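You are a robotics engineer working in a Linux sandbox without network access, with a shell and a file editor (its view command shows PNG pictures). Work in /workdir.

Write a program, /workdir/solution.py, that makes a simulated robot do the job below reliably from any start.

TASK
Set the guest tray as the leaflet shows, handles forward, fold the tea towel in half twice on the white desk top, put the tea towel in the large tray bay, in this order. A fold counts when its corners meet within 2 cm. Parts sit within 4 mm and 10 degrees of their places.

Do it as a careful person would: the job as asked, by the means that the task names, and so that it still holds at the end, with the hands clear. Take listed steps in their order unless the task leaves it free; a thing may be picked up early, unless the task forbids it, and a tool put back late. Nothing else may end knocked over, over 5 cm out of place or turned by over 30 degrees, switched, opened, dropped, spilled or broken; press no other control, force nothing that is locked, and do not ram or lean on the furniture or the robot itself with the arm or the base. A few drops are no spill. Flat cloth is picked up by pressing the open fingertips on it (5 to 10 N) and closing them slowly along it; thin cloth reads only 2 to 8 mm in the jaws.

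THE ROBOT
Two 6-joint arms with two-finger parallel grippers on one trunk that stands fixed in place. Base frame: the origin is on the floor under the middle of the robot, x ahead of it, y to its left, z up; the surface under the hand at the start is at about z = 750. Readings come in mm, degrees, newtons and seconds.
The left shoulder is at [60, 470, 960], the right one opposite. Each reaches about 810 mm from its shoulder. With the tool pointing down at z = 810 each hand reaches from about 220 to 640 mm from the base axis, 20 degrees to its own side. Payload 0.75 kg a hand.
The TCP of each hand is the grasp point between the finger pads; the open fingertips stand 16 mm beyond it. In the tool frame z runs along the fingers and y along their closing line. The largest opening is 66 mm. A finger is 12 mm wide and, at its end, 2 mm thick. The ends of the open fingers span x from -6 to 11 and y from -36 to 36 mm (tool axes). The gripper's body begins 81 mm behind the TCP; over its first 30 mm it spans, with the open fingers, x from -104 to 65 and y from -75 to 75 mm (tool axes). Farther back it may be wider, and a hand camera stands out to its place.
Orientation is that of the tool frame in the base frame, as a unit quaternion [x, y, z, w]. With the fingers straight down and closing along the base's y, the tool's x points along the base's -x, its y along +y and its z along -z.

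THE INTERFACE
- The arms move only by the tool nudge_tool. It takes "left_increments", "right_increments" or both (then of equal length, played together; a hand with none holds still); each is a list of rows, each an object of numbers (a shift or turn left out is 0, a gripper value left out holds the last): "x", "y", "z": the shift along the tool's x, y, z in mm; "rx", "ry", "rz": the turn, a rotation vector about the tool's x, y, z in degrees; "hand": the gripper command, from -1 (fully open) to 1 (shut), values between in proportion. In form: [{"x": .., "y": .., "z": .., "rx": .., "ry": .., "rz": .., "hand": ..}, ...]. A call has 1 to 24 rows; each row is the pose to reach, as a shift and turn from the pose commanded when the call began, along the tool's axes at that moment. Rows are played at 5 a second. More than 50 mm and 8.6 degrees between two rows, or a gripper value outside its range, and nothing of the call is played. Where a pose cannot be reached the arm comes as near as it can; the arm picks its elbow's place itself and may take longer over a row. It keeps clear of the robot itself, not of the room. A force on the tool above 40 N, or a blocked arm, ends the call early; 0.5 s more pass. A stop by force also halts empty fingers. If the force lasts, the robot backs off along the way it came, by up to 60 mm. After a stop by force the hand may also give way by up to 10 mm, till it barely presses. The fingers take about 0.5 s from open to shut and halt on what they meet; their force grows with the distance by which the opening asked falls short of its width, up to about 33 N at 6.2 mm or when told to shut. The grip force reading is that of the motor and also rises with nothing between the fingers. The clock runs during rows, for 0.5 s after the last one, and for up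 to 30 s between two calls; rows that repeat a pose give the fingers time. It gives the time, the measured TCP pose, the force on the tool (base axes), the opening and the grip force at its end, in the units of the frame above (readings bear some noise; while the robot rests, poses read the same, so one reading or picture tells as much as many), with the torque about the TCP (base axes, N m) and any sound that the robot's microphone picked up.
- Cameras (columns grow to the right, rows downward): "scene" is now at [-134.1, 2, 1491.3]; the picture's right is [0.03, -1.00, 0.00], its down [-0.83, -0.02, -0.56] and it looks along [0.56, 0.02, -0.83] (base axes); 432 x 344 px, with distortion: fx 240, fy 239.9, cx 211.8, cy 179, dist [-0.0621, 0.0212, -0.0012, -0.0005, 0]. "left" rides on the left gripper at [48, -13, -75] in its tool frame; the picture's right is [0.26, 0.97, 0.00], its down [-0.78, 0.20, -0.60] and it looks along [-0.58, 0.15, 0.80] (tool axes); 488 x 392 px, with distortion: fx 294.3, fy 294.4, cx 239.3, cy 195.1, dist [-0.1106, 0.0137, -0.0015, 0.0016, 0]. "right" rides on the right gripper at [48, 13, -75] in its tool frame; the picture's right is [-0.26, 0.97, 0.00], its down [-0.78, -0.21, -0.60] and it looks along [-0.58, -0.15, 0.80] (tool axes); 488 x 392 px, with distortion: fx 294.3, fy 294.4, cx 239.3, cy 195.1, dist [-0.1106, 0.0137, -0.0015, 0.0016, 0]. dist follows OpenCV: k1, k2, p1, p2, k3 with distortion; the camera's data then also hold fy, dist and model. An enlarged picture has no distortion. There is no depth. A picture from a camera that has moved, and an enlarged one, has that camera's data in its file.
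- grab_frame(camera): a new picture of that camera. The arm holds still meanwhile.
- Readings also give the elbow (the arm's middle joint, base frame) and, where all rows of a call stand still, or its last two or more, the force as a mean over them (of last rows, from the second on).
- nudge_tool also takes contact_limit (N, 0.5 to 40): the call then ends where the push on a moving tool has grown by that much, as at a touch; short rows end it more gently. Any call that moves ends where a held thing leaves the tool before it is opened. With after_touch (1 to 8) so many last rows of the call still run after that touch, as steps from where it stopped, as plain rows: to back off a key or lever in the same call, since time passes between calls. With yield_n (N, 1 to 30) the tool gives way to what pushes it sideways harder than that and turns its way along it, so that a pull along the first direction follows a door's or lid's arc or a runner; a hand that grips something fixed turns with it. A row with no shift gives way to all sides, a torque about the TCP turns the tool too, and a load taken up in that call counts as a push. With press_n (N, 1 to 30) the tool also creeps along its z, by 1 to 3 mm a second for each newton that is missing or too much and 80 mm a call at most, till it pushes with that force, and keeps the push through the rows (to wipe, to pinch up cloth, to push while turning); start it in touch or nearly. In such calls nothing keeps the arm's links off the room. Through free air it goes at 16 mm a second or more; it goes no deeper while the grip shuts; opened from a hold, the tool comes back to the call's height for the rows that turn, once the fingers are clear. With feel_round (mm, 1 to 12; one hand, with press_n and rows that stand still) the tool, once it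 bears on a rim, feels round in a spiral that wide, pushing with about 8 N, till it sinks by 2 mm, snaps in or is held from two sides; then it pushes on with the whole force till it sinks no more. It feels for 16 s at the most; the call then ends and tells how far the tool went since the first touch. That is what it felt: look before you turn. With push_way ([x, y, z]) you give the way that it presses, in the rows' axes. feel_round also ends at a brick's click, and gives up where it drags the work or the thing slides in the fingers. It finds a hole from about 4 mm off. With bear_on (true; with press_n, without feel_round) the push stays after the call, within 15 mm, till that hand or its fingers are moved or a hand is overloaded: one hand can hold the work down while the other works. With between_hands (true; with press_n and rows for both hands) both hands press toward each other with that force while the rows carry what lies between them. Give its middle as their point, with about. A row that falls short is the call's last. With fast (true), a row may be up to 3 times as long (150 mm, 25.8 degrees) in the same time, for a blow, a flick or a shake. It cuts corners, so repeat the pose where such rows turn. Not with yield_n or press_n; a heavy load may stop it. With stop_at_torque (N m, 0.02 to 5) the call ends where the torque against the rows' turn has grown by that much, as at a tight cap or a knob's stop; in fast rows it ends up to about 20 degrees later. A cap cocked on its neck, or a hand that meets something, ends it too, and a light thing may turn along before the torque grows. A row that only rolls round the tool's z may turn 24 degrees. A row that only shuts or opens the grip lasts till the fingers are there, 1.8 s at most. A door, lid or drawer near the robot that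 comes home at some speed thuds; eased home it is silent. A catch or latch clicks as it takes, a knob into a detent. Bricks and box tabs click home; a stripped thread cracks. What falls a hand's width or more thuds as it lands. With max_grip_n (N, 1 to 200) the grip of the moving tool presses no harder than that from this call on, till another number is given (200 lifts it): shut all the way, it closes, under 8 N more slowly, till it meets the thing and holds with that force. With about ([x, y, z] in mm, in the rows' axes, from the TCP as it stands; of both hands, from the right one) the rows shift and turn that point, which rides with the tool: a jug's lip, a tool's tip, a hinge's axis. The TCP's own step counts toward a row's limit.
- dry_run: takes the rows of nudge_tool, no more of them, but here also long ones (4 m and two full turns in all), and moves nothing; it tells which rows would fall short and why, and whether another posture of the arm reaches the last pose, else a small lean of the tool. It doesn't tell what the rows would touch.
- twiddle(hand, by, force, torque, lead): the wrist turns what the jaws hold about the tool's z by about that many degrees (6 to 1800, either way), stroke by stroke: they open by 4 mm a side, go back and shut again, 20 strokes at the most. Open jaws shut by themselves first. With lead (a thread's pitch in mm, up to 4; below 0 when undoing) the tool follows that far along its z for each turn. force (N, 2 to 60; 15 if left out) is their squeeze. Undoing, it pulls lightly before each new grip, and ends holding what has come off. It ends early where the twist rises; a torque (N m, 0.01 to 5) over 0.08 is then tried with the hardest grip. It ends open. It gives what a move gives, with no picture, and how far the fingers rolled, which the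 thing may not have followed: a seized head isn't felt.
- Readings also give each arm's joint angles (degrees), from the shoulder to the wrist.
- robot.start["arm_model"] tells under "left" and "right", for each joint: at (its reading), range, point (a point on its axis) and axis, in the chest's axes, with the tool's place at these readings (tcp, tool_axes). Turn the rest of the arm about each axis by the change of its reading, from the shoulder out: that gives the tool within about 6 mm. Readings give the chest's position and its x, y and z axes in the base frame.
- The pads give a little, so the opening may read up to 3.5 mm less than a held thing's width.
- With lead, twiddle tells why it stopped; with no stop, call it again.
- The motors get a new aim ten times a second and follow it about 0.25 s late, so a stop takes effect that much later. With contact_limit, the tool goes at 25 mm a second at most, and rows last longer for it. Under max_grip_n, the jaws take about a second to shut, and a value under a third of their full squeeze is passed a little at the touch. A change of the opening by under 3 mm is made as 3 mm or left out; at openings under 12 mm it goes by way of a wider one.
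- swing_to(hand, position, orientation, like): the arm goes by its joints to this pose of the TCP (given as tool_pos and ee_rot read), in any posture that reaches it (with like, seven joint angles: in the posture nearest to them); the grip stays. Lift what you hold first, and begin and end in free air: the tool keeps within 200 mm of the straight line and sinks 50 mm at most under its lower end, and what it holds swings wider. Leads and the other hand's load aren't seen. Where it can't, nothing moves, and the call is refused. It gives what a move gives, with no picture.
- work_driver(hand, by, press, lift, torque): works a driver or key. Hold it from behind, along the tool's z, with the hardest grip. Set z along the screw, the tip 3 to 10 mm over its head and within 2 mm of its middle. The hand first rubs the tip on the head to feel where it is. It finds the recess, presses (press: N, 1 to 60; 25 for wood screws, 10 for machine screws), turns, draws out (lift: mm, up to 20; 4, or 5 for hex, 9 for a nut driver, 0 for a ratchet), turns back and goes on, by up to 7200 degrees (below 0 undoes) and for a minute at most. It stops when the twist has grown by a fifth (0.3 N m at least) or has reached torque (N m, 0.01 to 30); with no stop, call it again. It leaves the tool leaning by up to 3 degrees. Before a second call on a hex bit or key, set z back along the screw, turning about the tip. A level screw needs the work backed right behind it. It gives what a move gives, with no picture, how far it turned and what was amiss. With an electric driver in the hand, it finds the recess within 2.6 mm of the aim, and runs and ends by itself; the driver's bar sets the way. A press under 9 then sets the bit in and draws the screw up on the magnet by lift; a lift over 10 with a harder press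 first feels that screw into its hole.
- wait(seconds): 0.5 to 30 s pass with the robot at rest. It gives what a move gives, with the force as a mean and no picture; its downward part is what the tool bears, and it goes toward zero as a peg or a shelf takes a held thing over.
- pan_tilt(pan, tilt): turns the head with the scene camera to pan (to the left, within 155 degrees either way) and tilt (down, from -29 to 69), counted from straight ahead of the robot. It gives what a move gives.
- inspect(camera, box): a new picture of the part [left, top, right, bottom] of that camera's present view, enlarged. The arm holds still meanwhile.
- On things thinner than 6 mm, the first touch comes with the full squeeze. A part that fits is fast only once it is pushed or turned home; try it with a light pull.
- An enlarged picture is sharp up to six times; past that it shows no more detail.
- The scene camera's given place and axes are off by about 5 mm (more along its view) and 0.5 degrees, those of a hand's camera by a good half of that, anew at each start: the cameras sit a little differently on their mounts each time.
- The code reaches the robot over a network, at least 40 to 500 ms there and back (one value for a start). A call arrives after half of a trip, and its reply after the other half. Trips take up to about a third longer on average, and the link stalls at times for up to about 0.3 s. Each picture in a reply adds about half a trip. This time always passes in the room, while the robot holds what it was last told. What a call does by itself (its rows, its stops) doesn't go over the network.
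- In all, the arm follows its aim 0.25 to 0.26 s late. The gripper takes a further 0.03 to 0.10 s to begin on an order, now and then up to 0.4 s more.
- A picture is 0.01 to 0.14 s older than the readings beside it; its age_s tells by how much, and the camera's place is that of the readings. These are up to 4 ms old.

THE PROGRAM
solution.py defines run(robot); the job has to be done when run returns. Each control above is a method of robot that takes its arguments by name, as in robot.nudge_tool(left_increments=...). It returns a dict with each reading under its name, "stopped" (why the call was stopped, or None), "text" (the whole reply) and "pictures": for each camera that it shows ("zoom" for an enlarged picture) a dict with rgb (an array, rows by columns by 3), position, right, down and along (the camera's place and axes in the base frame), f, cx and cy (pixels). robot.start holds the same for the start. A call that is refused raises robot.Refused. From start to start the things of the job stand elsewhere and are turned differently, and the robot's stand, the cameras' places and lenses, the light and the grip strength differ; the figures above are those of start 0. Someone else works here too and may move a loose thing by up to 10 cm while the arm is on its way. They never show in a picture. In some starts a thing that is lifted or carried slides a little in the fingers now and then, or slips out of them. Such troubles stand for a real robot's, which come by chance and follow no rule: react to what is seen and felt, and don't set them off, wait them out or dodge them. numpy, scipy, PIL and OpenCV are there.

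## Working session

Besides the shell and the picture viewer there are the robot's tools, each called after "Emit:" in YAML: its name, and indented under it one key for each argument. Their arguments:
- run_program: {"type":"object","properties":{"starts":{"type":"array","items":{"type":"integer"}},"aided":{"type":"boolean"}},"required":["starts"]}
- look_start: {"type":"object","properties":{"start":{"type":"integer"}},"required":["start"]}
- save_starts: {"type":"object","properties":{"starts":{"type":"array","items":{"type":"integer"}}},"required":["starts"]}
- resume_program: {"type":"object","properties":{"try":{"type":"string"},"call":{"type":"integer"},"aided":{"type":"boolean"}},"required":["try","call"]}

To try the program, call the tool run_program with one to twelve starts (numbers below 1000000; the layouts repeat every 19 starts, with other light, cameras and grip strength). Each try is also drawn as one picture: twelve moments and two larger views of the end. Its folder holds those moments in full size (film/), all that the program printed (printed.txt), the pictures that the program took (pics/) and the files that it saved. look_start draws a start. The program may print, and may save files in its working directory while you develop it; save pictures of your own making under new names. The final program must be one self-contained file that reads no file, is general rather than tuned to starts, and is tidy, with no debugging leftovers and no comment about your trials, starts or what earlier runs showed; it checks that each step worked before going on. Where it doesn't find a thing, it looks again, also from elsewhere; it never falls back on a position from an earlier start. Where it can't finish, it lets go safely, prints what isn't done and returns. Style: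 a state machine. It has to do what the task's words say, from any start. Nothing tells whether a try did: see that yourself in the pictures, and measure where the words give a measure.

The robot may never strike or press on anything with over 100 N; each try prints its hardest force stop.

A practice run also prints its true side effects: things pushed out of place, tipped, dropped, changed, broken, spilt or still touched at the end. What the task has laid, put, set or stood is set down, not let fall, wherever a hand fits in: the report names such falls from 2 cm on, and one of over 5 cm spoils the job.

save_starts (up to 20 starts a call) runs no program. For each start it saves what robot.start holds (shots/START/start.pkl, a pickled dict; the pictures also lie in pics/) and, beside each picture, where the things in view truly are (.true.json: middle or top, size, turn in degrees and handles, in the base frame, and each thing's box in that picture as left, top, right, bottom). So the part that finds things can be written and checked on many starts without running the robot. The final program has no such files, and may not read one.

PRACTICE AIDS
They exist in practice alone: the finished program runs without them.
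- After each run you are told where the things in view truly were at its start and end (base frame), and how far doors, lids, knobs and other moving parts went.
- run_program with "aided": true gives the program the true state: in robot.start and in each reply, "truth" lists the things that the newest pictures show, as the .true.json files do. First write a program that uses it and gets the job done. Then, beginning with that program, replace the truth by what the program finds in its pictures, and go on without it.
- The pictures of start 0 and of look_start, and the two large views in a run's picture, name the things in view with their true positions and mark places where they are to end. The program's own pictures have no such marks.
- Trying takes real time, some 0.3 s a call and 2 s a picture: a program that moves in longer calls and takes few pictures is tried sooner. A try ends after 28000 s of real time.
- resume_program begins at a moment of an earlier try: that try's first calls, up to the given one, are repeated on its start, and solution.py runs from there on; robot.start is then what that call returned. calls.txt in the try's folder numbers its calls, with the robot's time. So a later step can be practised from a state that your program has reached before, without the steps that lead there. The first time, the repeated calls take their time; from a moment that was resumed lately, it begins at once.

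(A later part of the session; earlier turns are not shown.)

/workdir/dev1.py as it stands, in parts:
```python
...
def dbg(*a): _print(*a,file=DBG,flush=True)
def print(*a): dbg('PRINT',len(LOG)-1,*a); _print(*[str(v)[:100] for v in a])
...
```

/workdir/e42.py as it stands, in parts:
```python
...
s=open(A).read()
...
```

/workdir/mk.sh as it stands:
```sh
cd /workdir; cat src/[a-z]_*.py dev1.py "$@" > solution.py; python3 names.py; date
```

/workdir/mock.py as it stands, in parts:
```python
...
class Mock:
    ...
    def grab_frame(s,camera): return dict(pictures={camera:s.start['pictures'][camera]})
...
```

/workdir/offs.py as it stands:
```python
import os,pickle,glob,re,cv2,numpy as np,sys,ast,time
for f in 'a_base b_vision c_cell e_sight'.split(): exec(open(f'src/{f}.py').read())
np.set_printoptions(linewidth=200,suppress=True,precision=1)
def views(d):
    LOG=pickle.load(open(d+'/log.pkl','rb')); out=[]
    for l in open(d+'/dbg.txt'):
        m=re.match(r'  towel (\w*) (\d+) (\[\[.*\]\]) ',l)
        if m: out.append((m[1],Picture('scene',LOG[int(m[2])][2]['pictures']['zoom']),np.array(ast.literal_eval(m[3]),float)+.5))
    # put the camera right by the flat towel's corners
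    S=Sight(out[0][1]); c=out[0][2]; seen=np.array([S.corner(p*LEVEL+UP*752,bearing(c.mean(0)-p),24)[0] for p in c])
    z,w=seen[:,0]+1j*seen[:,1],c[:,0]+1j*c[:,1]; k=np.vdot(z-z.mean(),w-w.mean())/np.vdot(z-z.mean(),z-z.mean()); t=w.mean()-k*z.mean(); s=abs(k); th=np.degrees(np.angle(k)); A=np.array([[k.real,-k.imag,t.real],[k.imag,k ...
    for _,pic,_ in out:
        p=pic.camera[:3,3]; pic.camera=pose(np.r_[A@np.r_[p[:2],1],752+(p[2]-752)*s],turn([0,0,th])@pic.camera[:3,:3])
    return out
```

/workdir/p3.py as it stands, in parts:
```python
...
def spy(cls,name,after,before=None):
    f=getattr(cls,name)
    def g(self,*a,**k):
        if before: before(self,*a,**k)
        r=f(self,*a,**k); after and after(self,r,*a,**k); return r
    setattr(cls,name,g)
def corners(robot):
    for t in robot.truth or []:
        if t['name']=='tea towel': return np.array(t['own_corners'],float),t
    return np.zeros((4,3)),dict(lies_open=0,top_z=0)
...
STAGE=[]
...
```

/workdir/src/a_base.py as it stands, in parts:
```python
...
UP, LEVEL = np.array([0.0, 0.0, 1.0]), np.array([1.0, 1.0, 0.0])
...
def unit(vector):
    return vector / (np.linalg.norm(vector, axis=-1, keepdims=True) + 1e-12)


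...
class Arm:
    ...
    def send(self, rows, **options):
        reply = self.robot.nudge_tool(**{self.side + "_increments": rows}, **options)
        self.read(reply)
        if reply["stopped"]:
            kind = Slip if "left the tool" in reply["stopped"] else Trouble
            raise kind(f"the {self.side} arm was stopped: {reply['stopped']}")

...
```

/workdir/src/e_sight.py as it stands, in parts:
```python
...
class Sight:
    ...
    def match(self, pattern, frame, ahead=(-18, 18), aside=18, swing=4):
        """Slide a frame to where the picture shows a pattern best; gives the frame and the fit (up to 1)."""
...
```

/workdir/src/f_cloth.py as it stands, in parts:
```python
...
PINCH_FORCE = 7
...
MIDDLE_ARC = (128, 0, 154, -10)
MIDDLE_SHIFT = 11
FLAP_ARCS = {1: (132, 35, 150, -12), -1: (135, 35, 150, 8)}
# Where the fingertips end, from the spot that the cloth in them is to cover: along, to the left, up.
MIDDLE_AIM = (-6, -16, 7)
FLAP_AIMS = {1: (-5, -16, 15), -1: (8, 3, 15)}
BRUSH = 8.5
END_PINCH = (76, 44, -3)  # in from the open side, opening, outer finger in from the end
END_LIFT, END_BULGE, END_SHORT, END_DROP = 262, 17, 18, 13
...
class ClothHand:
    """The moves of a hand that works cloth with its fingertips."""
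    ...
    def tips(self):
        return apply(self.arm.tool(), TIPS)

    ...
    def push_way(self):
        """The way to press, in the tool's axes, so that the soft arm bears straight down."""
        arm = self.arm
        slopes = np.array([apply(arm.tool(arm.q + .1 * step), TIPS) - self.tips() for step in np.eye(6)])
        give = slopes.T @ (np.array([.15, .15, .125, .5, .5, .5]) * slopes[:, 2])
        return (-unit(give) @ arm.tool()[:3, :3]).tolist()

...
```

```bash
cd /workdir; cat src/e_sight.py
```

```text
# ------------------------------------------------------------ seeing the towel

TOWEL_LENGTH, TOWEL_WIDTH = 416.0, 296.0
TOWEL_LEVEL = DESK + 3


def patch(xs, ys, step=4.0):
    """Grid points that fill a level rectangle, given by its ranges in x and y."""
    return np.mgrid[xs[0]:xs[1]:step, ys[0]:ys[1]:step, 0:1].reshape(3, -1).T


def lying(point, degrees):
    """A level frame on the towel, with its x along this bearing."""
    return pose(point * LEVEL + TOWEL_LEVEL * UP, turn([0, 0, degrees]))


class Sight:
    """A picture read as cloth: the towel is warmer in tone than the desk, and its stripes are green."""

    def __init__(self, picture):
        self.picture = picture
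        red, green, blue = np.moveaxis(np.log(cv2.GaussianBlur(picture.rgb, (0, 0), .7) + 6), -1, 0)
        warmth, stripes = green - blue, green - red
        lit = (green > np.percentile(green, 85) - .7) & (picture.clear > .99)
        desk = lit & (abs(warmth - np.percentile(warmth[lit], 15)) < .04)
        warmth, stripes = warmth - np.median(warmth[desk]), stripes - np.median(stripes[desk])
        cloth = np.clip((warmth - np.maximum(.5 * stripes, -1.5 * stripes - .02) - .068) / .04, -1, 1)
        told = ((green > np.median(green[desk]) - 1.1) | (stripes > .15)) * picture.clear
        self.features = np.dstack([cloth, np.clip(stripes / .12, 0, 2), np.ones_like(cloth)]) * told[..., None]

    def at(self, points):
        """For each point: towel (1) or not (-1), how green, and whether the picture tells."""
        return sample(self.features, self.picture.pixels(points))

    def outline(self, low=SEARCH_LOW, high=SEARCH_HIGH):
        """Points round the largest striped patch within a box."""
        points = self.picture.plan(TOWEL_LEVEL, low, high, 1.5)[0]
        cloth, stripes, _ = np.moveaxis(self.at(points), -1, 0)
        mask = cv2.morphologyEx((cloth > 0).astype(np.uint8), cv2.MORPH_OPEN, np.ones((3, 3), np.uint8))
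        contours = cv2.findContours(mask, cv2.RETR_EXTERNAL, cv2.CHAIN_APPROX_NONE)[0]
        for contour in sorted(contours, key=cv2.contourArea, reverse=True):
            inside = cv2.drawContours(np.zeros_like(mask), [contour], 0, 1, cv2.FILLED) > 0
            if cv2.contourArea(contour) > 4000 and np.mean(stripes[inside] > .4) > .15:
                return points[contour[:, 0, 1], contour[:, 0, 0]]
        raise Lost("the towel is not to be seen")

    def corner(self, near, inward, reach):
        """The best square corner about a point: its place, the bearing that halves it, and its fit (up to 1)."""
        places = near + np.c_[square_of_shifts(reach, 1), np.zeros((2 * reach + 1) ** 2)]
        along, across = np.arange(3, 42, 4.)[:, None, None], np.array([1.5, 4, 7])[:, None]
        rated = []
        for halving in inward + np.arange(-30, 31, 5):
            a, b = heading([halving - 45, halving + 45])
            fits = 0
            for side in (1, -1):
                probes = np.vstack([(along + side * 3) * a + side * across * b, (along + side * 3) * b + side * across * a])
                fits = fits + side * self.at(places[:, None] + probes.reshape(-1, 3))[..., 0].mean(1) / 2
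            rated.append((fits.max(), places[fits > fits.max() - .01].mean(0), halving))
        fit, place, halving = max(rated, key=lambda entry: entry[0])
        return place, halving, fit

    def near_edge(self, corner):
        """Where the twice folded towel begins, measured along it from a frame at its far corner."""
        cloth = self.at(apply(corner, patch((-260, -150), (-120, -30), 1)))[:, 0]
        return np.flatnonzero(cloth.reshape(110, -1).mean(1) > 0).min(initial=109) - 260

    def pattern(self, frame, marks):
        """Those marks (in a frame on the towel) that the picture tells of, and how they look."""
        looks = self.at(apply(frame, marks))
        return marks[looks[:, 2] > .99], looks[looks[:, 2] > .99]

    def match(self, pattern, frame, ahead=(-18, 18), aside=18, swing=4):
        """Slide a frame to where the picture shows a pattern best; gives the frame and the fit (up to 1)."""
        marks, looks = pattern
        middle = pose(marks.mean(0))
        shifts, angles = patch((ahead[0], ahead[1] + 1), (-aside, aside + 1), 4), np.arange(-swing, swing + .1, 2)
        for _ in range(2):
            rated = []
            for angle in angles:
                turned = apply(spun(middle, angle) @ inverse(middle), marks)
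                seen = self.at(apply(frame, shifts[:, None] + turned))
                fits = (np.exp(-2 * ((seen - looks) ** 2).sum(-1)) + .5 * (1 - seen[..., 2])).mean(1)
                rated.append((fits.max(), shifts[np.argmax(fits)], angle))
            fit, shift, angle = max(rated, key=lambda entry: entry[0])
            shifts, angles = shift + patch((-3, 3.1), (-3, 3.1), 1), angle + np.arange(-1.5, 1.6, .25)
        return frame @ pose(shift) @ spun(middle, angle) @ inverse(middle), fit


class Shape:
    """How the towel lies. Its frame is at the near left corner, with x along the left edge."""

    def __init__(self, sight):
        self.sight, outline = sight, sight.outline()
        guess = (cv2.minAreaRect(outline[:, :2].astype(np.float32))[2] + 45) % 90 - 45
        near, far = (sight.corner(outline[np.argmax(outline @ heading(guess + outward))], guess + outward + 180, 10)[0]
                     for outward in (135, 45))
        self.frame, self.length = lying(near, bearing(far - near)), np.linalg.norm(far - near)
        self.outline = apply(inverse(self.frame), outline)
        self.width = -self.outline[:, 1].min()
        self.area = cv2.contourArea(self.outline[:, :2].astype(np.float32))
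        self.bearing, self.along, self.left = bearing(far - near), self.frame[:3, 0], self.frame[:3, 1]

    def point(self, along, across):
        """The point so far along the left edge, and so far in from it."""
        return apply(self.frame, (along, -across, 0))

    def measures(self, length, width, within):
        """Whether the outline is a rectangle of about this size."""
        return (abs(self.length - length) < within and abs(self.width - width) < within
                and self.area > .9 * (length - within / 2) * (width - within / 2))

    def near_end(self, across):
        """How far along lies the near end, so far in from the left edge."""
        lane = self.outline[abs(self.outline[:, 1] + across) < 6, 0]
        return np.median(lane[lane < lane.min() + 8])

    def right_edge(self, along):
        """How far in from the left edge lies the right one, so far along."""
        lane = -self.outline[abs(self.outline[:, 0] - along) < 12, 1]
        return np.median(lane[lane > lane.max() - 8])

    def flap(self, way):
        """The corner of the near (-1) or far (1) flap, if it sticks out past the crease, and its inward bearing."""
        inward, waist = 58 if way > 0 else 110, min(map(self.right_edge, self.length / 2 + np.arange(-40, 41, 10)))
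        half = self.outline[way * (self.outline[:, 0] - self.length / 2) > -10]
        if -half[:, 1].min() < waist + 17:
            return None
        half = half[half[:, 1] < half[:, 1].min() + 12]
        place, halving, fit = self.sight.corner(apply(self.frame, half[np.argmin(half @ heading(inward))]), self.bearing + inward, 12)
        return (place, halving) if fit > .6 else None
```

```bash
cd /workdir; grep -l STAGE runs/*/dbg.txt | cut -d_ -f1 | sort | uniq -c; for f in $(grep -l STAGE runs/*/dbg.txt | tail -14); do echo $f $(grep VARIANT $f) $(grep -B3 -m1 STAGE $f | grep closed) ; grep STAGE $f | awk '{printf "%s%s%s | ", $3,$4,$5} END{print ""}'; done; ls runs/040_start523 runs/040_start523/film
```

```text
     12 runs/030
     11 runs/032
runs/030_start335/dbg.txt VARIANT 0 130 N 0 30 1 X 44 B 1 52
(4,26)(-2,7)(2,19) | (-2,26)(-4,8)(-2,20) | (-3,27)(-4,8)(-1,20) | (-3,30)(-5,10)(-1,20) | (-4,35)(-6,12)(-2,22) | 
runs/030_start338/dbg.txt VARIANT 20 130 N -45 0 0 X 36 B 1 52
(-8,6)(-6,-16)(-4,2) | (-10,5)(-2,-16)(-5,1) | (-8,6)(-2,-17)(-4,1) | (-12,9)(-5,-12)(-4,1) | (-16,14)(-10,-7)(-9,5) | 
runs/030_start339/dbg.txt VARIANT 40 130 N 45 0 0 X 36 B 1 52
(-15,-15)(-13,-26)(-215,-67) | (-11,-17)(-6,-28)(-191,-119) | (-13,-15)(-7,-28)(-196,-107) | (-14,-13)(-7,-27)(-195,-107) | (-18,-6)(-9,-24)(-199,-108) | 
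runs/032_start361/dbg.txt VARIANT 4 N -4 B 110 closed 4.0
(36,-23)(25,-21)(0,-14) | (35,-25)(23,-22)(-1,-15) | (35,-23)(33,-19)(-1,-12) | (35,-16)(32,-12)(-1,-10) | 
runs/032_start362/dbg.txt VARIANT 10 N -4 B 160 closed 4.3
(14,-1)(6,6)(8,9) | (16,-4)(8,8)(11,10) | (13,10)(5,16)(7,19) | (-2,21)(-3,18)(-4,21) | 
runs/032_start364/dbg.txt VARIANT 4 N 4 B 230 closed 6.1
(23,-32)(5,-14)(13,-20) | (19,-35)(3,-15)(9,-22) | (20,-36)(4,-14)(11,-22) | (41,5)(43,-29)(35,-4) | 
runs/032_start366/dbg.txt VARIANT 10 N 4 B 110 closed 4.3
(0,-8)(3,-13)(-3,0) | (1,-8)(3,-14)(-1,1) | (-1,-3)(-1,-9)(-7,3) | (-2,-2)(0,-9)(-9,4) | 
runs/032_start368/dbg.txt VARIANT 10 N -4 B 230 closed 4.0
(9,-33)(-5,-15)(-3,-12) | (14,-34)(-3,-16)(-1,-11) | (14,-33)(-3,-16)(0,-13) | (36,1)(21,-14)(8,-5) | 
runs/032_start369/dbg.txt VARIANT 4 N 4 B 110 closed 6.2
(5,-5)(-2,-12)(-2,-13) | (5,-5)(-4,-11)(-2,-14) | (3,0)(-5,-8)(-3,-9) | (0,2)(-5,-9)(-2,-9) | 
runs/032_start370/dbg.txt VARIANT 10 N 4 B 160 closed 6.6
(11,1)(1,-4)(-2,-10) | (13,0)(3,-2)(-2,-8) | (13,12)(1,4)(-3,-3) | (0,20)(-2,4)(-1,-3) | 
runs/032_start373/dbg.txt VARIANT 4 N -4 B 230 closed 4.6
(15,-28)(2,-13)(7,-14) | (10,-28)(-1,-11)(3,-14) | (10,-29)(-1,-11)(3,-15) | (26,-6)(12,-16)(1,3) | 
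runs/032_start375/dbg.txt VARIANT 10 N -4 B 110 closed 6.2
(1,0)(-2,-10)(1,0) | (2,1)(-2,-9)(1,1) | (-1,6)(-5,-4)(-2,5) | (-2,5)(-5,-6)(-3,3) | 
runs/032_start376/dbg.txt VARIANT 4 N 4 B 160 closed 6.5
(-2,-18)(-15,-15)(-3,-8) | (-3,-17)(-16,-11)(-3,-7) | (-2,-5)(-15,-7)(-2,-3) | (-7,-1)(-12,-11)(-4,-1) | 
runs/032_start379/dbg.txt VARIANT 10 N 4 B 230 closed 4.3
(14,-22)(3,-7)(4,-6) | (14,-27)(4,-8)(3,-8) | (14,-26)(4,-7)(3,-8) | (38,-7)(23,-18)(8,-2) | 
runs/040_start523:
calls.txt
dbg.txt
film
film.png
log.pkl
pics
printed.txt
seen.pkl
solution.py

runs/040_start523/film:
00_0s.png
01_24s.png
02_50s.png
03_61s.png
04_83s.png
05_100s.png
06_125s.png
07_146s.png
08_176s.png
09_197s.png
10_241s.png
11_285s.png
```

```bash
cd /workdir; cat src/a_base.py
```

```text
"""Set the guest tray, fold the tea towel twice on the desk, and lay it in the large tray bay.

`Job` is the state machine. It works through `Parts` (holders and cups) and `Towel`, which share a `Cell`:
the two arms and a `World`, a filter that learns the places of things and the errors of arms and cameras
from pictures. Lengths are in mm, angles in degrees, poses are 4 x 4 matrices in the base frame.
"""
from contextlib import suppress

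import cv2
import numpy as np
from scipy.interpolate import PchipInterpolator

DESK = 750.0
UP, LEVEL = np.array([0.0, 0.0, 1.0]), np.array([1.0, 1.0, 0.0])
SIDES = ("left", "right")


class Trouble(Exception):
    """A step did not work out as planned."""


class Slip(Trouble):
    """Something has left the fingers."""


class Lost(Trouble):
    """Something is not to be seen."""


class GiveUp(Trouble):
    """The job cannot be finished."""


# ---------------------------------------------------------------- geometry

def turn(vector):
    """Rotation matrix of a rotation vector in degrees."""
    return cv2.Rodrigues(np.radians(np.asarray(vector, float)))[0]


def turn_vector(rotation):
    """Rotation vector, in degrees, of a rotation matrix."""
    skew = np.array([rotation[2, 1] - rotation[1, 2], rotation[0, 2] - rotation[2, 0],
                     rotation[1, 0] - rotation[0, 1]]) / 2
    sine, cosine = np.linalg.norm(skew), (np.trace(rotation[:3, :3]) - 1) / 2
    if cosine < -0.9:
        return np.degrees(cv2.Rodrigues(np.ascontiguousarray(rotation[:3, :3]))[0].ravel())
    return np.degrees(skew * np.arctan2(sine, cosine) / max(sine, 1e-12))


def pose(position=(0, 0, 0), rotation=np.eye(3)):
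    matrix = np.eye(4)
    matrix[:3, :3], matrix[:3, 3] = rotation, position
    return matrix


def small_pose(six):
    return pose(six[:3], turn(six[3:6]))


def inverse(matrix):
    return pose(-matrix[:3, 3] @ matrix[:3, :3], matrix[:3, :3].T)


def apply(matrix, points):
    return np.asarray(points, float) @ matrix[:3, :3].T + matrix[:3, 3]


def raised(matrix, height):
    return pose(matrix[:3, 3] + height * UP, matrix[:3, :3])


def spun(matrix, degrees):
    return matrix @ pose(rotation=turn([0, 0, degrees]))


def heading(degrees):
    """Level unit vector(s) of the given bearing(s)."""
    angle = np.radians(degrees)
    return np.stack([np.cos(angle), np.sin(angle), 0 * angle], -1)


def bearing(vector):
    return np.degrees(np.arctan2(vector[1], vector[0]))


def wrap(degrees):
    return (degrees + 180) % 360 - 180


def unit(vector):
    return vector / (np.linalg.norm(vector, axis=-1, keepdims=True) + 1e-12)


def tool_pose(point, yaw, lean, at=(0, 0, 0)):
    """Pose that has the tool's point `at` on `point`, the fingers leaning toward `yaw`."""
    rotation = turn([0, 0, yaw]) @ turn([0, 180 - lean, 0])
    return pose(point - rotation @ np.asarray(at, float), rotation)


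# -------------------------------------------------------------------- arms

SHOULDER = {"left": np.array([60.0, 470.0, 960.0]), "right": np.array([60.0, -470.0, 960.0])}
UPPER_ARM, FOREARM, HAND = np.array([59.55, 0.0, 300.0]), 300.0, 199.5
WRIST_TO_TOOL = turn([0, 90, 0])
JOINT_LOW = np.array([-120, -95, 16, -120, 14, -168])
JOINT_HIGH = np.array([120, 66, 170, 120, 120, 168])
LINK_WEIGHT = np.array([[0, 0, 0], [.8, .7, .9], [0, .7, .9], [0, 0, .9], [0, 0, .9], [0, 0, .9]]) * 9.81e-3


def chain(side, q):
    """Tool pose of the ideal arm and the torques that its weight puts on the joints."""
    frames = [turn([0, 0, q[0]])]
    for vector in ([0, q[1], 0], [0, q[2] - 90, 0], [q[3], 0, 0], [0, q[4], 0], [q[5], 0, 0]):
        frames.append(frames[-1] @ turn(vector))
    shoulder = SHOULDER[side]
    elbow = shoulder + frames[1] @ UPPER_ARM
    wrist = elbow + frames[2][:, 0] * FOREARM
    axes = np.array([frame[:, k] for frame, k in zip(frames, (2, 1, 1, 0, 1, 0))])
    pivots = np.array([shoulder, shoulder, elbow, wrist, wrist, wrist])
    masses = np.array([.3 * shoulder + .7 * elbow, (elbow + wrist) / 2, wrist + 100 * axes[5]])
    lever = LINK_WEIGHT @ masses - LINK_WEIGHT.sum(1)[:, None] * pivots
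    torque = lever[:, 0] * axes[:, 1] - lever[:, 1] * axes[:, 0]
    return pose(wrist + HAND * axes[5], frames[5] @ WRIST_TO_TOOL), torque


def joints_for(side, tool):
    """Joint angles of the ideal arm for a tool pose, or None beyond its reach."""
    wrist = tool[:3, 3] - HAND * tool[:3, 2] - SHOULDER[side]
    span, upper = np.linalg.norm(wrist), np.linalg.norm(UPPER_ARM)
    if not 30 < span < upper + FOREARM:
        return None
    at_shoulder = np.degrees(np.arccos((upper ** 2 + span ** 2 - FOREARM ** 2) / (2 * upper * span)))
    at_elbow = np.degrees(np.arccos((upper ** 2 + FOREARM ** 2 - span ** 2) / (2 * upper * FOREARM)))
    slant = np.degrees(np.arccos(wrist[2] / span)) - at_shoulder
    q1 = slant - np.degrees(np.arctan2(UPPER_ARM[0], UPPER_ARM[2]))
    pitch = slant + 90 - at_elbow
    m = (turn([0, 0, bearing(wrist)]) @ turn([0, pitch, 0])).T @ tool[:3, :3] @ WRIST_TO_TOOL.T
    wrist_angles = np.arctan2(m[1, 0], -m[2, 0]), np.arccos(np.clip(m[0, 0], -1, 1)), np.arctan2(m[0, 1], m[0, 2])
    return np.r_[bearing(wrist), q1, pitch - q1 + 90, np.degrees(wrist_angles)]


def true_pose(side, q, errors):
    """Where the tool really is, given the arm's errors: joint zeros, flex, and seat of the base."""
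    bent = q + errors[:6] + np.r_[0, errors[6:10], 0] * chain(side, q)[1]
    return base_error(side, errors) @ chain(side, bent)[0]


def base_error(side, errors):
    return pose(SHOULDER[side]) @ small_pose(errors[10:16]) @ pose(-SHOULDER[side])


def sag_and_slack(torque):
    """How far each soft joint sags under load, and how far friction holds it back."""
    sag = np.array([0, .1, 0, 0, .08, 0]) + np.array([0, .15, .125, 0, .5, 0]) * torque
    slack = np.array([.3, .12, 0, .12, .12, .35]) + np.array([0, .08, .13, 0, 0, 0]) * abs(torque)
    return sag, slack


class Arm:
    """Moves one arm to true poses, making up for its errors, sag and friction."""

    def __init__(self, robot, side, errors):
        self.robot, self.side, self.errors = robot, side, errors
        self.read(robot.start)
        self.aimed = self.q

    def read(self, reply):
        x, y, z, w = unit(np.array(reply[self.side + "_ee_rot"], float))
        angle = np.degrees(2 * np.arctan2(np.linalg.norm([x, y, z]), w))
        self.q = joints_for(self.side, pose(reply[self.side + "_tool_pos"], turn(unit(np.array([x, y, z])) * angle)))
        self.opening = reply[self.side + "_opening"]
        self.force = np.array(reply[self.side + "_wrist_force"])

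    def tool(self, q=None):
        return true_pose(self.side, self.q if q is None else q, self.errors())

    def solve(self, tool, rough=False):
        """Joint readings at which the tool really has this pose, or None."""
        errors = self.errors()
        q = joints_for(self.side, inverse(base_error(self.side, errors)) @ tool)
        if q is None:
            return None
        q = q - errors[:6]
        if not rough:
            q = q - np.r_[0, errors[6:10], 0] * chain(self.side, q)[1]
        q[5] = wrap(q[5])
        return q

    def margin(self, tool):
        """Degrees that the tightest joint has to spare at this pose."""
        q = self.solve(tool, rough=True)
        return -90.0 if q is None else min((q - JOINT_LOW).min(), (JOINT_HIGH - q).min())

    def ease(self, tool):
        """Like `margin`, but wary of a stretched elbow, where the arm is hard to steer."""
        q = self.solve(tool, rough=True)
        return -90.0 if q is None else min((q - JOINT_LOW).min() + 6, (JOINT_HIGH - q).min() + 6, q[2] - 22)

    def within_reach(self, tool):
        """The pose, drawn toward the shoulder as far as the arm needs."""
        tool = tool.copy()
        for _ in range(40):
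            if self.ease(tool) < 6:
                tool[:3, 3] += 4 * unit((SHOULDER[self.side] - tool[:3, 3]) * LEVEL)
        return tool

    def command(self, q, way=0):
        """The pose to ask for so that the joints get to q, turning this way against their friction."""
        sag, slack = sag_and_slack(chain(self.side, q)[1])
        return chain(self.side, q - sag + slack * way)[0]

    def send(self, rows, **options):
        reply = self.robot.nudge_tool(**{self.side + "_increments": rows}, **options)
        self.read(reply)
        if reply["stopped"]:
            kind = Slip if "left the tool" in reply["stopped"] else Trouble
            raise kind(f"the {self.side} arm was stopped: {reply['stopped']}")

    def play(self, path, **options):
        """Go through a list of joint readings, and end with no push left on the joints."""
        for part in np.array_split(np.array(path), -(-len(path) // 20)):
            origin = inverse(self.command(self.q + np.clip((self.aimed - self.q) / 2, -.3, .3)))
            last, way, commands = self.q, np.zeros(6), []
            for q in part:
                turning = abs(q - last) > 0.05
                way, last = np.where(turning, np.sign(q - last), way), np.where(turning, q, last)
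                commands.append(self.command(q, way))
            rows, self.aimed = [np.zeros(6)], part[-1]
            for command in commands + 2 * commands[-1:] + [self.command(self.aimed)]:
                row = np.r_[(origin @ command)[:3, 3], turn_vector(origin @ command)]
                length = np.linalg.norm((row - rows[-1]).reshape(2, 3), axis=1) / [48, 8.4]
                rows += list(np.linspace(rows[-1], row, int(length.max()) + 2)[1:])
            for first in range(1, len(rows), 24):
                steps = [inverse(small_pose(rows[first - 1])) @ small_pose(row) for row in rows[first:first + 24]]
                self.send([dict(zip(("x", "y", "z", "rx", "ry", "rz"), np.r_[step[:3, 3], turn_vector(step)].tolist()))
                           for step in steps], **options)
            if abs(self.q - self.aimed).max() > 12:
                raise Trouble(f"the {self.side} hand fell short of its aim")

    def paced(self, joints_at, speed):
        """Cut a path (a function on 0..1) into rows that start and end gently."""
        marks = np.linspace(0, 1, 61)
        tools = [chain(self.side, joints_at(mark))[0] for mark in marks]
        steps = [inverse(a) @ b for a, b in zip(tools, tools[1:])]
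        effort = np.cumsum([0] + [max(np.linalg.norm(step[:3, 3]) / speed,
                                      np.linalg.norm(turn_vector(step)) / 6.0, 1e-6) for step in steps])
        shares = np.cumsum(np.r_[.5, np.ones(int(effort[-1])), .5]) if effort[-1] > .5 else np.ones(1)
        return [joints_at(mark) for mark in np.interp(shares / shares[-1] * effort[-1], effort, marks)]

    def swing(self, route, speed=27.0):
        """Go by way of these joint readings, all joints turning evenly between them."""
        route = np.array(route)
        marks = np.cumsum(np.r_[0, abs(np.diff(route, axis=0)).max(1) + 1e-6])
        self.play(self.paced(lambda t: np.array([np.interp(t * marks[-1], marks, angles) for angles in route.T]), speed))

    def follow(self, tool_at, speed=20.0, **options):
        """Lead the tool from where it is along a path of true poses (a function on 0..1)."""
        def joints_at(t):
            q = self.solve(tool_at(t))
            if q is None:
                raise Trouble(f"the path is beyond the reach of the {self.side} arm")
            return q
        lag = self.q - joints_at(0)
        self.play(self.paced(lambda t: joints_at(t) + (1 - t) ** 2 * lag, speed), **options)

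    def line(self, goal, speed=20.0):
        start = self.tool()
        swivel = turn_vector(start[:3, :3].T @ goal[:3, :3])
        self.follow(lambda t: pose(start[:3, 3] + t * (goal - start)[:3, 3], start[:3, :3] @ turn(t * swivel)), speed)

    def settle(self, point, at=(0, 0, 0), within=1.0, tries=3, **options):
        """Bring the tool's point `at` onto a nearby `point`, by the shoulder and the wrist alone."""
        fine = np.eye(6)[[1, 3, 4]]
        for _ in range(tries):
            start = end = self.q
            if np.linalg.norm((point - apply(self.tool(), at)) * [1, 1, .4]) < within:
                break
            for _ in range(2):
                here = apply(self.tool(end), at)
                slopes = np.array([apply(self.tool(end + .1 * step), at) - here for step in fine]) / .1
                end = end + np.linalg.solve(slopes.T, point - here) @ fine
            end = np.where(abs(end - start) > .12, end, start)
            self.play(self.paced(lambda t: start + t * (end - start), 7), **options)
        return point - apply(self.tool(), at)

    def jaws(self, *openings, **options):
        """Set the jaws to these openings (mm), a row each, with the arm standing still."""
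        self.send([{"hand": float(np.clip(1 - opening / 33, -1, 1))} for opening in openings], **options)
```

```bash
cd /workdir; cat > an40.py <<'E'
import sys,re,glob,numpy as np,ast
for run in sys.argv[1:]:
  for d in sorted(glob.glob(f'runs/{run}_*'),key=lambda s:int(s.split('start')[1])):
    n=int(d.split('start')[1]); step=''; R={}; var=''
    for l in open(d+'/dbg.txt'):
        if l.startswith('VARIANT'): var=l[8:].strip()
        if l.startswith('STEP'): w=l.split(); step=dict(slide='sl',carry_middle='M',lay_flap='F' if w[2:3]==['1'] else 'N',fold_across='X',open_cuff='cuff',move_to_bay='B').get(w[1],w[1])
        m=re.match(r'SURVEY (\d+) (\[\[.*\]\]) (\S+)',l)
        if m and step:
            c=np.array(ast.literal_eval(m[2]),float); b=90 if m[3]=='BAY' else float(l.split()[-1]); u=np.array([np.cos(np.radians(b)),np.sin(np.radians(b)),0]); v=np.array([-u[1],u[0],0])
            z0=755 if m[3]=='BAY' else 750
            R[step]='(%3d,%3d) z %2d %2d|%2d %2d'%((c[1]-c[0])@u,(c[1]-c[0])@v,*(c[:,2]-z0))
    print(run,n,*[k+' '+R.get(k,'-') for k in 'FXB'],var,sep='  ')
E
python3 an40.py 034 035 036 037 038 039 040
```

```text
034  399  F ( 17,  4) z  2  8|13  2  X ( -7,  4) z 13  5| 8  1  B (  1, -5) z 14  4| 8  1  0 A 1
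034  400  F ( 15,  1) z  2  8|13  2  X ( -1, -5) z 17  4|10  1  B ( -1, -2) z  9  1| 6  1  18 A 0
034  401  F ( 13, -4) z  1  9| 5  2  X (  1,-13) z  7  1| 1  1  B ( 12,-11) z  7  1| 2  1  34 A 1
034  402  F ( 10,-11) z  2  9| 7  2  X (  7, -9) z 21  1| 2  1  B (  5, -6) z 18  1| 3  1  0 A 1
034  405  F ( 20, -2) z  2 10|13  2  X (-11,  0) z 16  6| 6  1  B ( -2, -8) z 15  4| 6  1  18 A 1
034  406  F ( 15, -7) z  1  9| 7  2  X ( -8, -6) z  7  1| 2  1  B (  5, -7) z 10  1| 3  1  34 A 0
034  407  F ( 14, -4) z  2  9| 3  1  X ( -6, -3) z 13  2| 2  1  B (  1, -7) z 12  1| 2  1  0 A 1
034  408  F ( 16, -5) z  2 10| 7  2  X ( -9, -4) z  8  4| 2  1  B ( -2,-11) z 10  4| 2  1  18 A 1
034  411  F ( 12, -4) z  2  9| 4  1  X ( -6, -3) z  6  1| 1  1  B (  1,  2) z  9  1| 1  1  34 A 1
034  413  F ( 18, -5) z  2 10| 9  2  X ( -4, -7) z 24  4| 7  2  B ( -1,-13) z 16  4| 3  1  0 A 0
034  414  F (  6, -5) z  1  9|14  1  X ( 29, -3) z  7 22|11  1  B ( 10,-10) z 10  1| 6  1  18 A 1
034  417  F ( 13, -1) z  2  9| 8  2  X (-12,  0) z  4  1| 3  1  B (-10,  6) z  5  1| 4  1  34 A 1
035  418  F ( 12, -4) z  1 10| 7  1  X (  1, -5) z 16  1| 2  1  B ( 14, -9) z 14  1| 3  1  118 B 44
035  419  F ( 13, -1) z  1  9|11  1  X ( 20,  0) z 35  6| 8  1  B ( 12,-10) z 11  1| 7  1  135 B 30
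035  420  F ( 16,  3) z  2  9|16  2  X ( -4,  3) z 11  1| 6  1  B ( -5,  1) z 10  1| 5  1  150 B 44
035  421  F ( 14,-10) z  2  8|13  1  X ( -5, -9) z 16  5| 4  1  B (  5,-18) z 14  3| 5  1  118 B 30
035  422  F ( 14, -4) z  1 10| 8  1  X ( 22,  3) z 36  8| 5  1  B (  7,  0) z 18  1| 2  1  135 B 44
035  424  F ( 16, -5) z  2  8|18  2  X ( -6, -5) z 13  7| 4  2  B ( -3,-10) z 10  5| 3  1  150 B 30
035  425  F ( 11, -4) z  2  9| 2  1  X ( 18, -1) z 30 23| 2  1  B (  0, -6) z  8  1| 2  1  118 B 44
035  428  F ( 11, -3) z  1  9| 3  1  X ( 29,  3) z 37  1| 2  1  B ( 16,-13) z 12  1| 1  1  135 B 30
035  429  F ( 18, -2) z  2 10|13  2  X ( 21,  1) z 33 12|12  1  B (  3,-10) z 17  5| 7  1  150 B 44
035  430  F ( 11, -2) z  1  9| 7  2  X (  1, -4) z 12  1| 2  1  B ( 12,-14) z 13  3| 3  1  118 B 30
035  432  F ( 12, -6) z  2  9| 4  1  X ( -1,  0) z 21  1| 3  1  B (  0, -4) z 11  1| 4  2  135 B 44
035  433  F ( 14, -1) z  2  9| 7  1  X ( -6, -1) z  9  3| 1  1  B (  0, -6) z  9  3| 1  1  150 B 30
036  437  F ( 17, -2) z  2 10|12  2  X ( -9, -2) z 14  1|11  1  B (  0,  2) z 10  1| 4  1  3 74 B 54
036  438  F ( 10, -7) z  2  9| 3  2  X (  3, -3) z 18  1| 2  1  B (  2, -5) z 16  1| 3  1  14 84 B 54
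036  439  F ( 11, -8) z  2 11| 3  1  X (  0, -8) z 13  1| 3  1  B (  6, -8) z 14  1| 3  1  3 94 B 64
036  440  F ( 12, -9) z  2  9| 4  2  X (  1, -7) z 19  4| 3  1  B (  0,-10) z 16  4| 2  1  14 74 B 64
036  441  F ( 10, -8) z  1  9|13  2  X (  6, -3) z 23  5| 8  1  B (  4, -8) z 21  4| 7  1  3 84 B 54
036  443  F ( 16, -2) z  2 10|15  2  X ( -7,  0) z 28 10|14  1  B ( -5,  0) z 16  1| 8  1  14 94 B 54
036  444  F ( 13, -4) z  2  9| 7  2  X ( -7, -4) z  6  1| 2  1  B (  0, -9) z 10  2| 4  1  3 74 B 64
036  446  F ( 16, -5) z  2 11|14  2  X ( 65, 11) z  7  1| 5  1  B (  4, -2) z 12  1| 4  1  14 84 B 64
036  448  F (  9, -5) z  1 10| 5  1  X ( -3, -5) z 16  3| 1  1  B (  4, -9) z 14  3| 1  1  3 94 B 54
036  449  F ( 13, -5) z  1  9| 5  2  X ( -2, -4) z 14  1| 3  1  B (  3, -5) z 13  1| 2  1  14 74 B 54
036  451  F ( 16,-10) z  2  8|17  2  X ( -1,-17) z 29  3|16  2  B ( -3,-20) z 29  4|13  2  3 84 B 64
036  455  F ( 14, -8) z  2 11| 3  2  X ( -2, -7) z 18  4| 3  1  B (  0,-11) z 18  4| 3  1  14 94 B 64
037  456  F ( 12, -4) z  2  8| 3  1  X ( -6, -1) z  7  1| 2  1  B (  3, -9) z 10  1| 2  1  
037  457  F ( 13, -3) z  1  9| 3  2  X ( -7, -1) z  9  4| 1  1  B ( -1, -7) z 11  4| 2  1  
037  458  F ( 11, -6) z  2  9| 6  2  X (  2, -6) z 15  4| 2  1  B (  4,-12) z 14  4| 2  1  
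037  459  F ( 11, -6) z  1 10| 5  2  X (  1, -3) z 19  1| 3  1  B (  7, -5) z 18  1| 2  1  
037  460  F ( 13, -7) z  2  9|15  2  X ( -8, -3) z 11  5| 9  1  B ( -6, -6) z 12  3| 7  1  
037  461  F ( 10, -6) z  2  9|18  2  X (  0, -4) z 16  5|10  1  B (  1, -7) z 16  3| 8  1  
037  462  F (  9, -4) z  1  9|15  1  X (  4, -1) z 22  1| 5  1  B (  6, -3) z 18  1| 5  1  
037  463  F (  9, -6) z  1  9| 4  2  X (  3, -4) z 22  1| 2  1  B (  3, -8) z 18  2| 2  1  
037  464  F ( 16, -4) z  2 10| 3  1  X ( -7, -4) z 13  4| 2  1  B ( -1, -8) z 14  4| 2  1  
037  465  F ( 10, -6) z  1  9|14  2  X (  2, -3) z 20  5| 9  1  B (  1, -6) z 16  4| 7  1  
037  466  F (  8, -1) z  1  8| 8  1  X ( 10, -4) z 17  1| 4  1  B ( 12, -4) z 14  1| 3  1  
037  467  F ( 11, -7) z  2  9| 3  1  X ( -3, -8) z 11  1| 2  1  B (  1,-10) z 11  1| 2  1  
038  468  F ( 10, -1) z  1  9| 4  1  X (  6, -2) z 21  1| 1  1  B ( 17, -9) z 16  1| 1  1  
038  469  F ( 16, -1) z  2  9| 5  2  X ( -3, -1) z 16  5| 3  1  B (  0, -6) z 15  5| 3  1  
038  470  F ( 11,-10) z  1 10| 3  1  X (  0, -7) z 19  1| 2  1  B ( -2,-11) z 16  2| 2  1  
038  471  F (  9, -4) z  1  9|12  1  X (  4, -1) z 21  1| 6  1  B ( 10, -1) z 19  1| 6  1  
038  472  F (  9, -7) z  1  9| 4  2  X (  1, -5) z 13  1| 2  1  B (  5, -6) z 15  1| 2  1  
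038  473  F (  9, -6) z  1  8| 2  1  X ( 23, -9) z 16  1| 2  1  B ( 22, -8) z 18  1| 2  1  
038  474  F (  8, -3) z  1  9| 3  1  X (  7,  0) z 23  1| 2  1  B ( 14, -3) z 19  1| 1  1  
038  476  F ( 10, -6) z  2  9| 9  2  X (  0, -5) z 15  1| 2  1  B ( 12,-15) z 13  4| 2  1  
038  480  F (  6, -3) z  1  8|20  1  X (  5,  0) z 25 10|12  1  B (  2, -1) z 25  8|10  1  
038  481  F -  X -  B -  
039  495  F ( 21,  1) z  2 10|16  2  X ( -8, -1) z 15  1| 7  1  B (  1,  3) z 14  1| 9  2  10.5
039  498  F ( 19, -3) z  2 10| 3  2  X ( -9, -5) z 16  4| 3  1  B ( -4, -8) z 16  5| 3  1  8
039  499  F (  9,  0) z  1  7| 2  1  X ( -3,  0) z 15  5| 2  1  B (  1, -4) z 15  5| 2  1  10.5
039  500  F ( 21,  0) z  2  9|12  1  X ( 19,  8) z 49 15|14  1  B (  2, -6) z 50 13|13  1  8
039  501  F ( 15, -1) z  2  9| 6  2  X ( -9,  0) z 10  4| 2  1  B ( -5, -1) z 11  2| 2  1  8
039  503  F ( 11, -6) z  2  9|14  1  X (  0, -2) z 20  9|12  1  B (  0, -5) z 16  3| 7  1  10.5
039  506  F ( 12,  0) z  1  9| 3  1  X (  9,  0) z 18  1| 2  1  B ( 19, -3) z 19  1| 1  1  8
039  507  F ( 21,  0) z  2  9| 1  1  X (-13,  2) z 15  1| 2  1  B ( -1,  5) z 15  1| 3  2  10.5
039  508  F ( 10, -7) z  2  9|14  2  X (  1, -5) z 17  2| 7  1  B (  1, -8) z 15  3| 6  1  10.5
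039  509  F ( 14, -1) z  2  9| 4  2  X ( -9,  0) z  8  3| 2  1  B ( -3, -5) z 11  3| 2  1  8
039  511  F ( 12, -5) z  1 10|13  2  X (  0, -3) z 17  4| 9  1  B (  0, -6) z 16  4| 8  1  10.5
039  512  F ( 20, -1) z  2 10| 4  2  X ( -9, -1) z 18  3| 1  1  B ( -6, -2) z 17  3| 2  1  8
040  514  F ( 13, -3) z  1  9| 2  1  X ( -6,  0) z 10  3| 2  1  B ( -6, -2) z  9  4| 2  1  11 -1 63
040  515  F ( 12,-10) z  2 11| 7  2  X (  4, -6) z 23  1| 3  1  B (  6, -5) z 20  1| 3  1  14 -2 70
040  516  F ( 14, -4) z  2 10| 2  1  X (  0, -2) z 18  4| 2  1  B (  2,  0) z 19  2| 2  1  14 -6 70
040  517  F ( 10,-12) z  1 10|17  1  X (  0, -7) z 17  3| 7  1  B ( -1,-10) z 16  1| 6  1  14 -6 63
040  519  F ( 14, -6) z  2 10|16  2  X ( -7, -3) z 16  3| 7  1  B ( -1, -7) z 14  2| 6  1  14 -2 63
040  520  F ( 20,-12) z  2  7| 4  2  X (-10, -9) z 14  4| 2  1  B ( -4,-15) z 14  4| 3  1  14 -2 63
040  521  F ( 11, -6) z  2  9| 8  2  X (  2, -3) z 20  1| 3  1  B (  2, -6) z 17  1| 3  1  14 -2 70
040  523  F ( 15, -7) z  2 11| 8  2  X ( -7, -5) z 13  1| 3  1  B ( 14,-16) z 11  1| 3  1  14 -6 63
040  524  F ( 12, -7) z  2 10| 3  2  X ( -7, -4) z 13  1| 3  1  B ( -3, -4) z 13  1| 3  1  11 -1 63
040  525  F ( 12, -3) z  1 10| 4  2  X (  3, -1) z 22  1| 2  1  B (  5, -1) z 18  1| 2  1  14 -6 70
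040  526  F ( 11, -4) z  1  9|12  1  X (  3,  0) z 18  1| 5  1  B (  8, -4) z 15  1| 6  1  11 -1 70
040  528  F ( 12, -2) z  2  8| 2  1  X ( -6,  0) z 10  3| 1  1  B (  1, -5) z 11  3| 2  1  11 -1 70
```

```bash
cd /workdir; python3 sv7.py F,X 0 040:514 040:528 040:515 040:525 040:521; cp v/a.png v/b.png;  python3 sv7.py X,B 3 040:514 040:528 040:515 040:525 040:521; python3 -c "
import cv2,numpy as np
a=cv2.imread('v/b.png')[:250]; b=cv2.imread('v/a.png'); cv2.imwrite('v/a.png',np.vstack([a,b]))"
```

```text
(no output)
```

View /workdir/v/a.png

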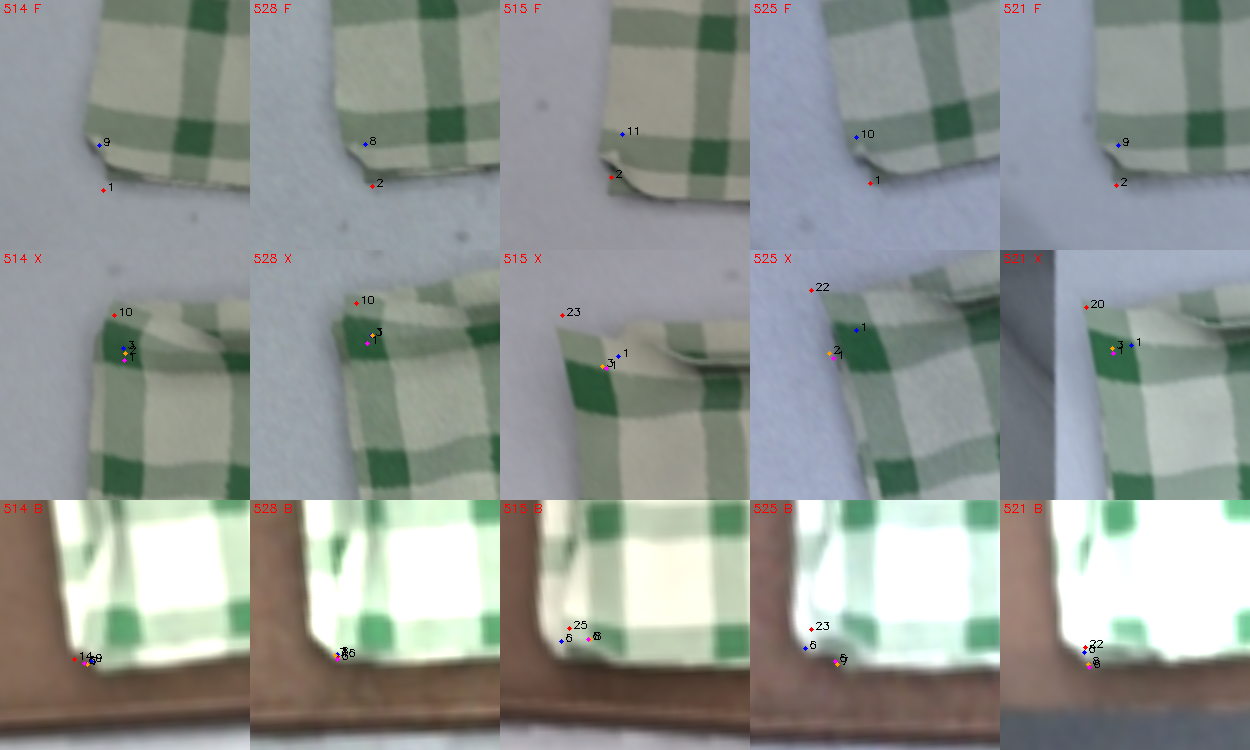

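```bash
cd /workdir; sed -i 's/^END_PINCH = (76, 44, -3)/END_PINCH = (63, 44, -3)/; s/^MIDDLE_SHIFT = 11/MIDDLE_SHIFT = 14/; s/^MIDDLE_AIM = (-6, -16, 7)/MIDDLE_AIM = (-2, -16, 7)/' src/f_cloth.py
cat > p4.py <<'E'
STARTS=[532+k for k in (4,1,6,12,13,8,10,11,7,3,15,2)]
SHARE=0
def variant(n):
    global MIDDLE_SHIFT,MIDDLE_AIM,END_PINCH,BAY_PINCH,SHARE
    k=STARTS.index(n); MIDDLE_SHIFT,a=((17,-2),(14,3),(18,2))[k%3]; MIDDLE_AIM=(a,-16,7); END_PINCH=((62,54)[k//6],44,-3)
    SHARE,BAY_PINCH=((1,58),(1,40),(-1,58),(1,48))[k%4]
    dbg('VARIANT',MIDDLE_SHIFT,a,END_PINCH[0],'B',SHARE,BAY_PINCH)
_gather=ClothHand.gather
def gather(self):
    if not STAGE: return _gather(self)
    arm=self.arm; o=np.r_[np.linspace(arm.opening,0,round(arm.opening/4)+1),0,0]
    arm.send([{'hand':float(np.clip(1-x/33,-1,1)),'y':float(SHARE*(o[0]-max(x,5))/2)} for x in o],press_n=PINCH_FORCE,push_way=self.push_way()); arm.aimed=arm.q
ClothHand.gather=gather
def stage(H,*a,**k):
    if STAGE:
        H.cell.robot.grab_frame(camera='scene'); c=corners(H.cell.robot)[0]; u=unit((c.mean(0)-H.tips())*LEVEL); dbg('  STAGE',STAGE[0],*['(%d,%d)'%(round(w@u),round(w@np.cross(UP,u))) for w in c[:3]-c[3]],'%.1f'%H.arm.opening,'tail',np.round(c[3]-H.tips()))
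spy(ClothHand,'check_hold',stage)
E
sh mk.sh p3.py p4.py; cat smoke3.py | head -40; OMP_NUM_THREADS=1 python3 smoke3.py runs/022_start207 536 2>&1 | tail -5
```

```text
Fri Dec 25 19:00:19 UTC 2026
# kinematic mock; scene pictures come from an old cloth run by the step in hand
import sys,os,pickle,re,traceback,numpy as np
exec(open('mock.py').read().split('for n in sys.argv')[0].replace("os.environ.get('LOGF','/workdir/runs/011_start20/log.pkl')",repr(os.path.abspath(sys.argv[1])+'/log.pkl')))
tags={}
for l in open(sys.argv[1]+'/dbg.txt'):
    m=re.match(r'  towel (\w+) (\d+)',l)
    if m: tags.setdefault(m[1],[]).append(LOG[int(m[2])][2])
code=open('solution.py').read(); os.makedirs('/tmp/sm/start'+sys.argv[2],exist_ok=True); os.chdir('/tmp/sm/start'+sys.argv[2]); G={}; exec(compile(code,'sol','exec'),G)
m=Mock(); now=[next(r for n,_,r in LOG if n=='inspect')]; m.inspect=lambda **k:now[0]
J=G['Job'](G['Rec'](m)); G['variant'](int(sys.argv[2])); c=J.cell; c.make_way(); now[0]=[r for n,_,r in LOG if n=='inspect'][1]; c.find_rings()
T=J.towel
for pic,steps in ((tags['begin'][0],[lambda:T.slide(),lambda:T.carry_middle(0)]),(tags['MID'][0],[]),(tags['FLAP'][0],[]),(tags['FLAP'][1],[]),(tags['SECOND'][0],[lambda:T.open_cuff(0)])):
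    now[0]=pic; s=J.check_towel(); print(s.__name__)
    for f in steps+[s]: f()
print('ok',m.n,m.state['clock'])
lay_near_flap
lay_near_flap
fold_across
move_to_bay
ok 94 268.3999999999943
```

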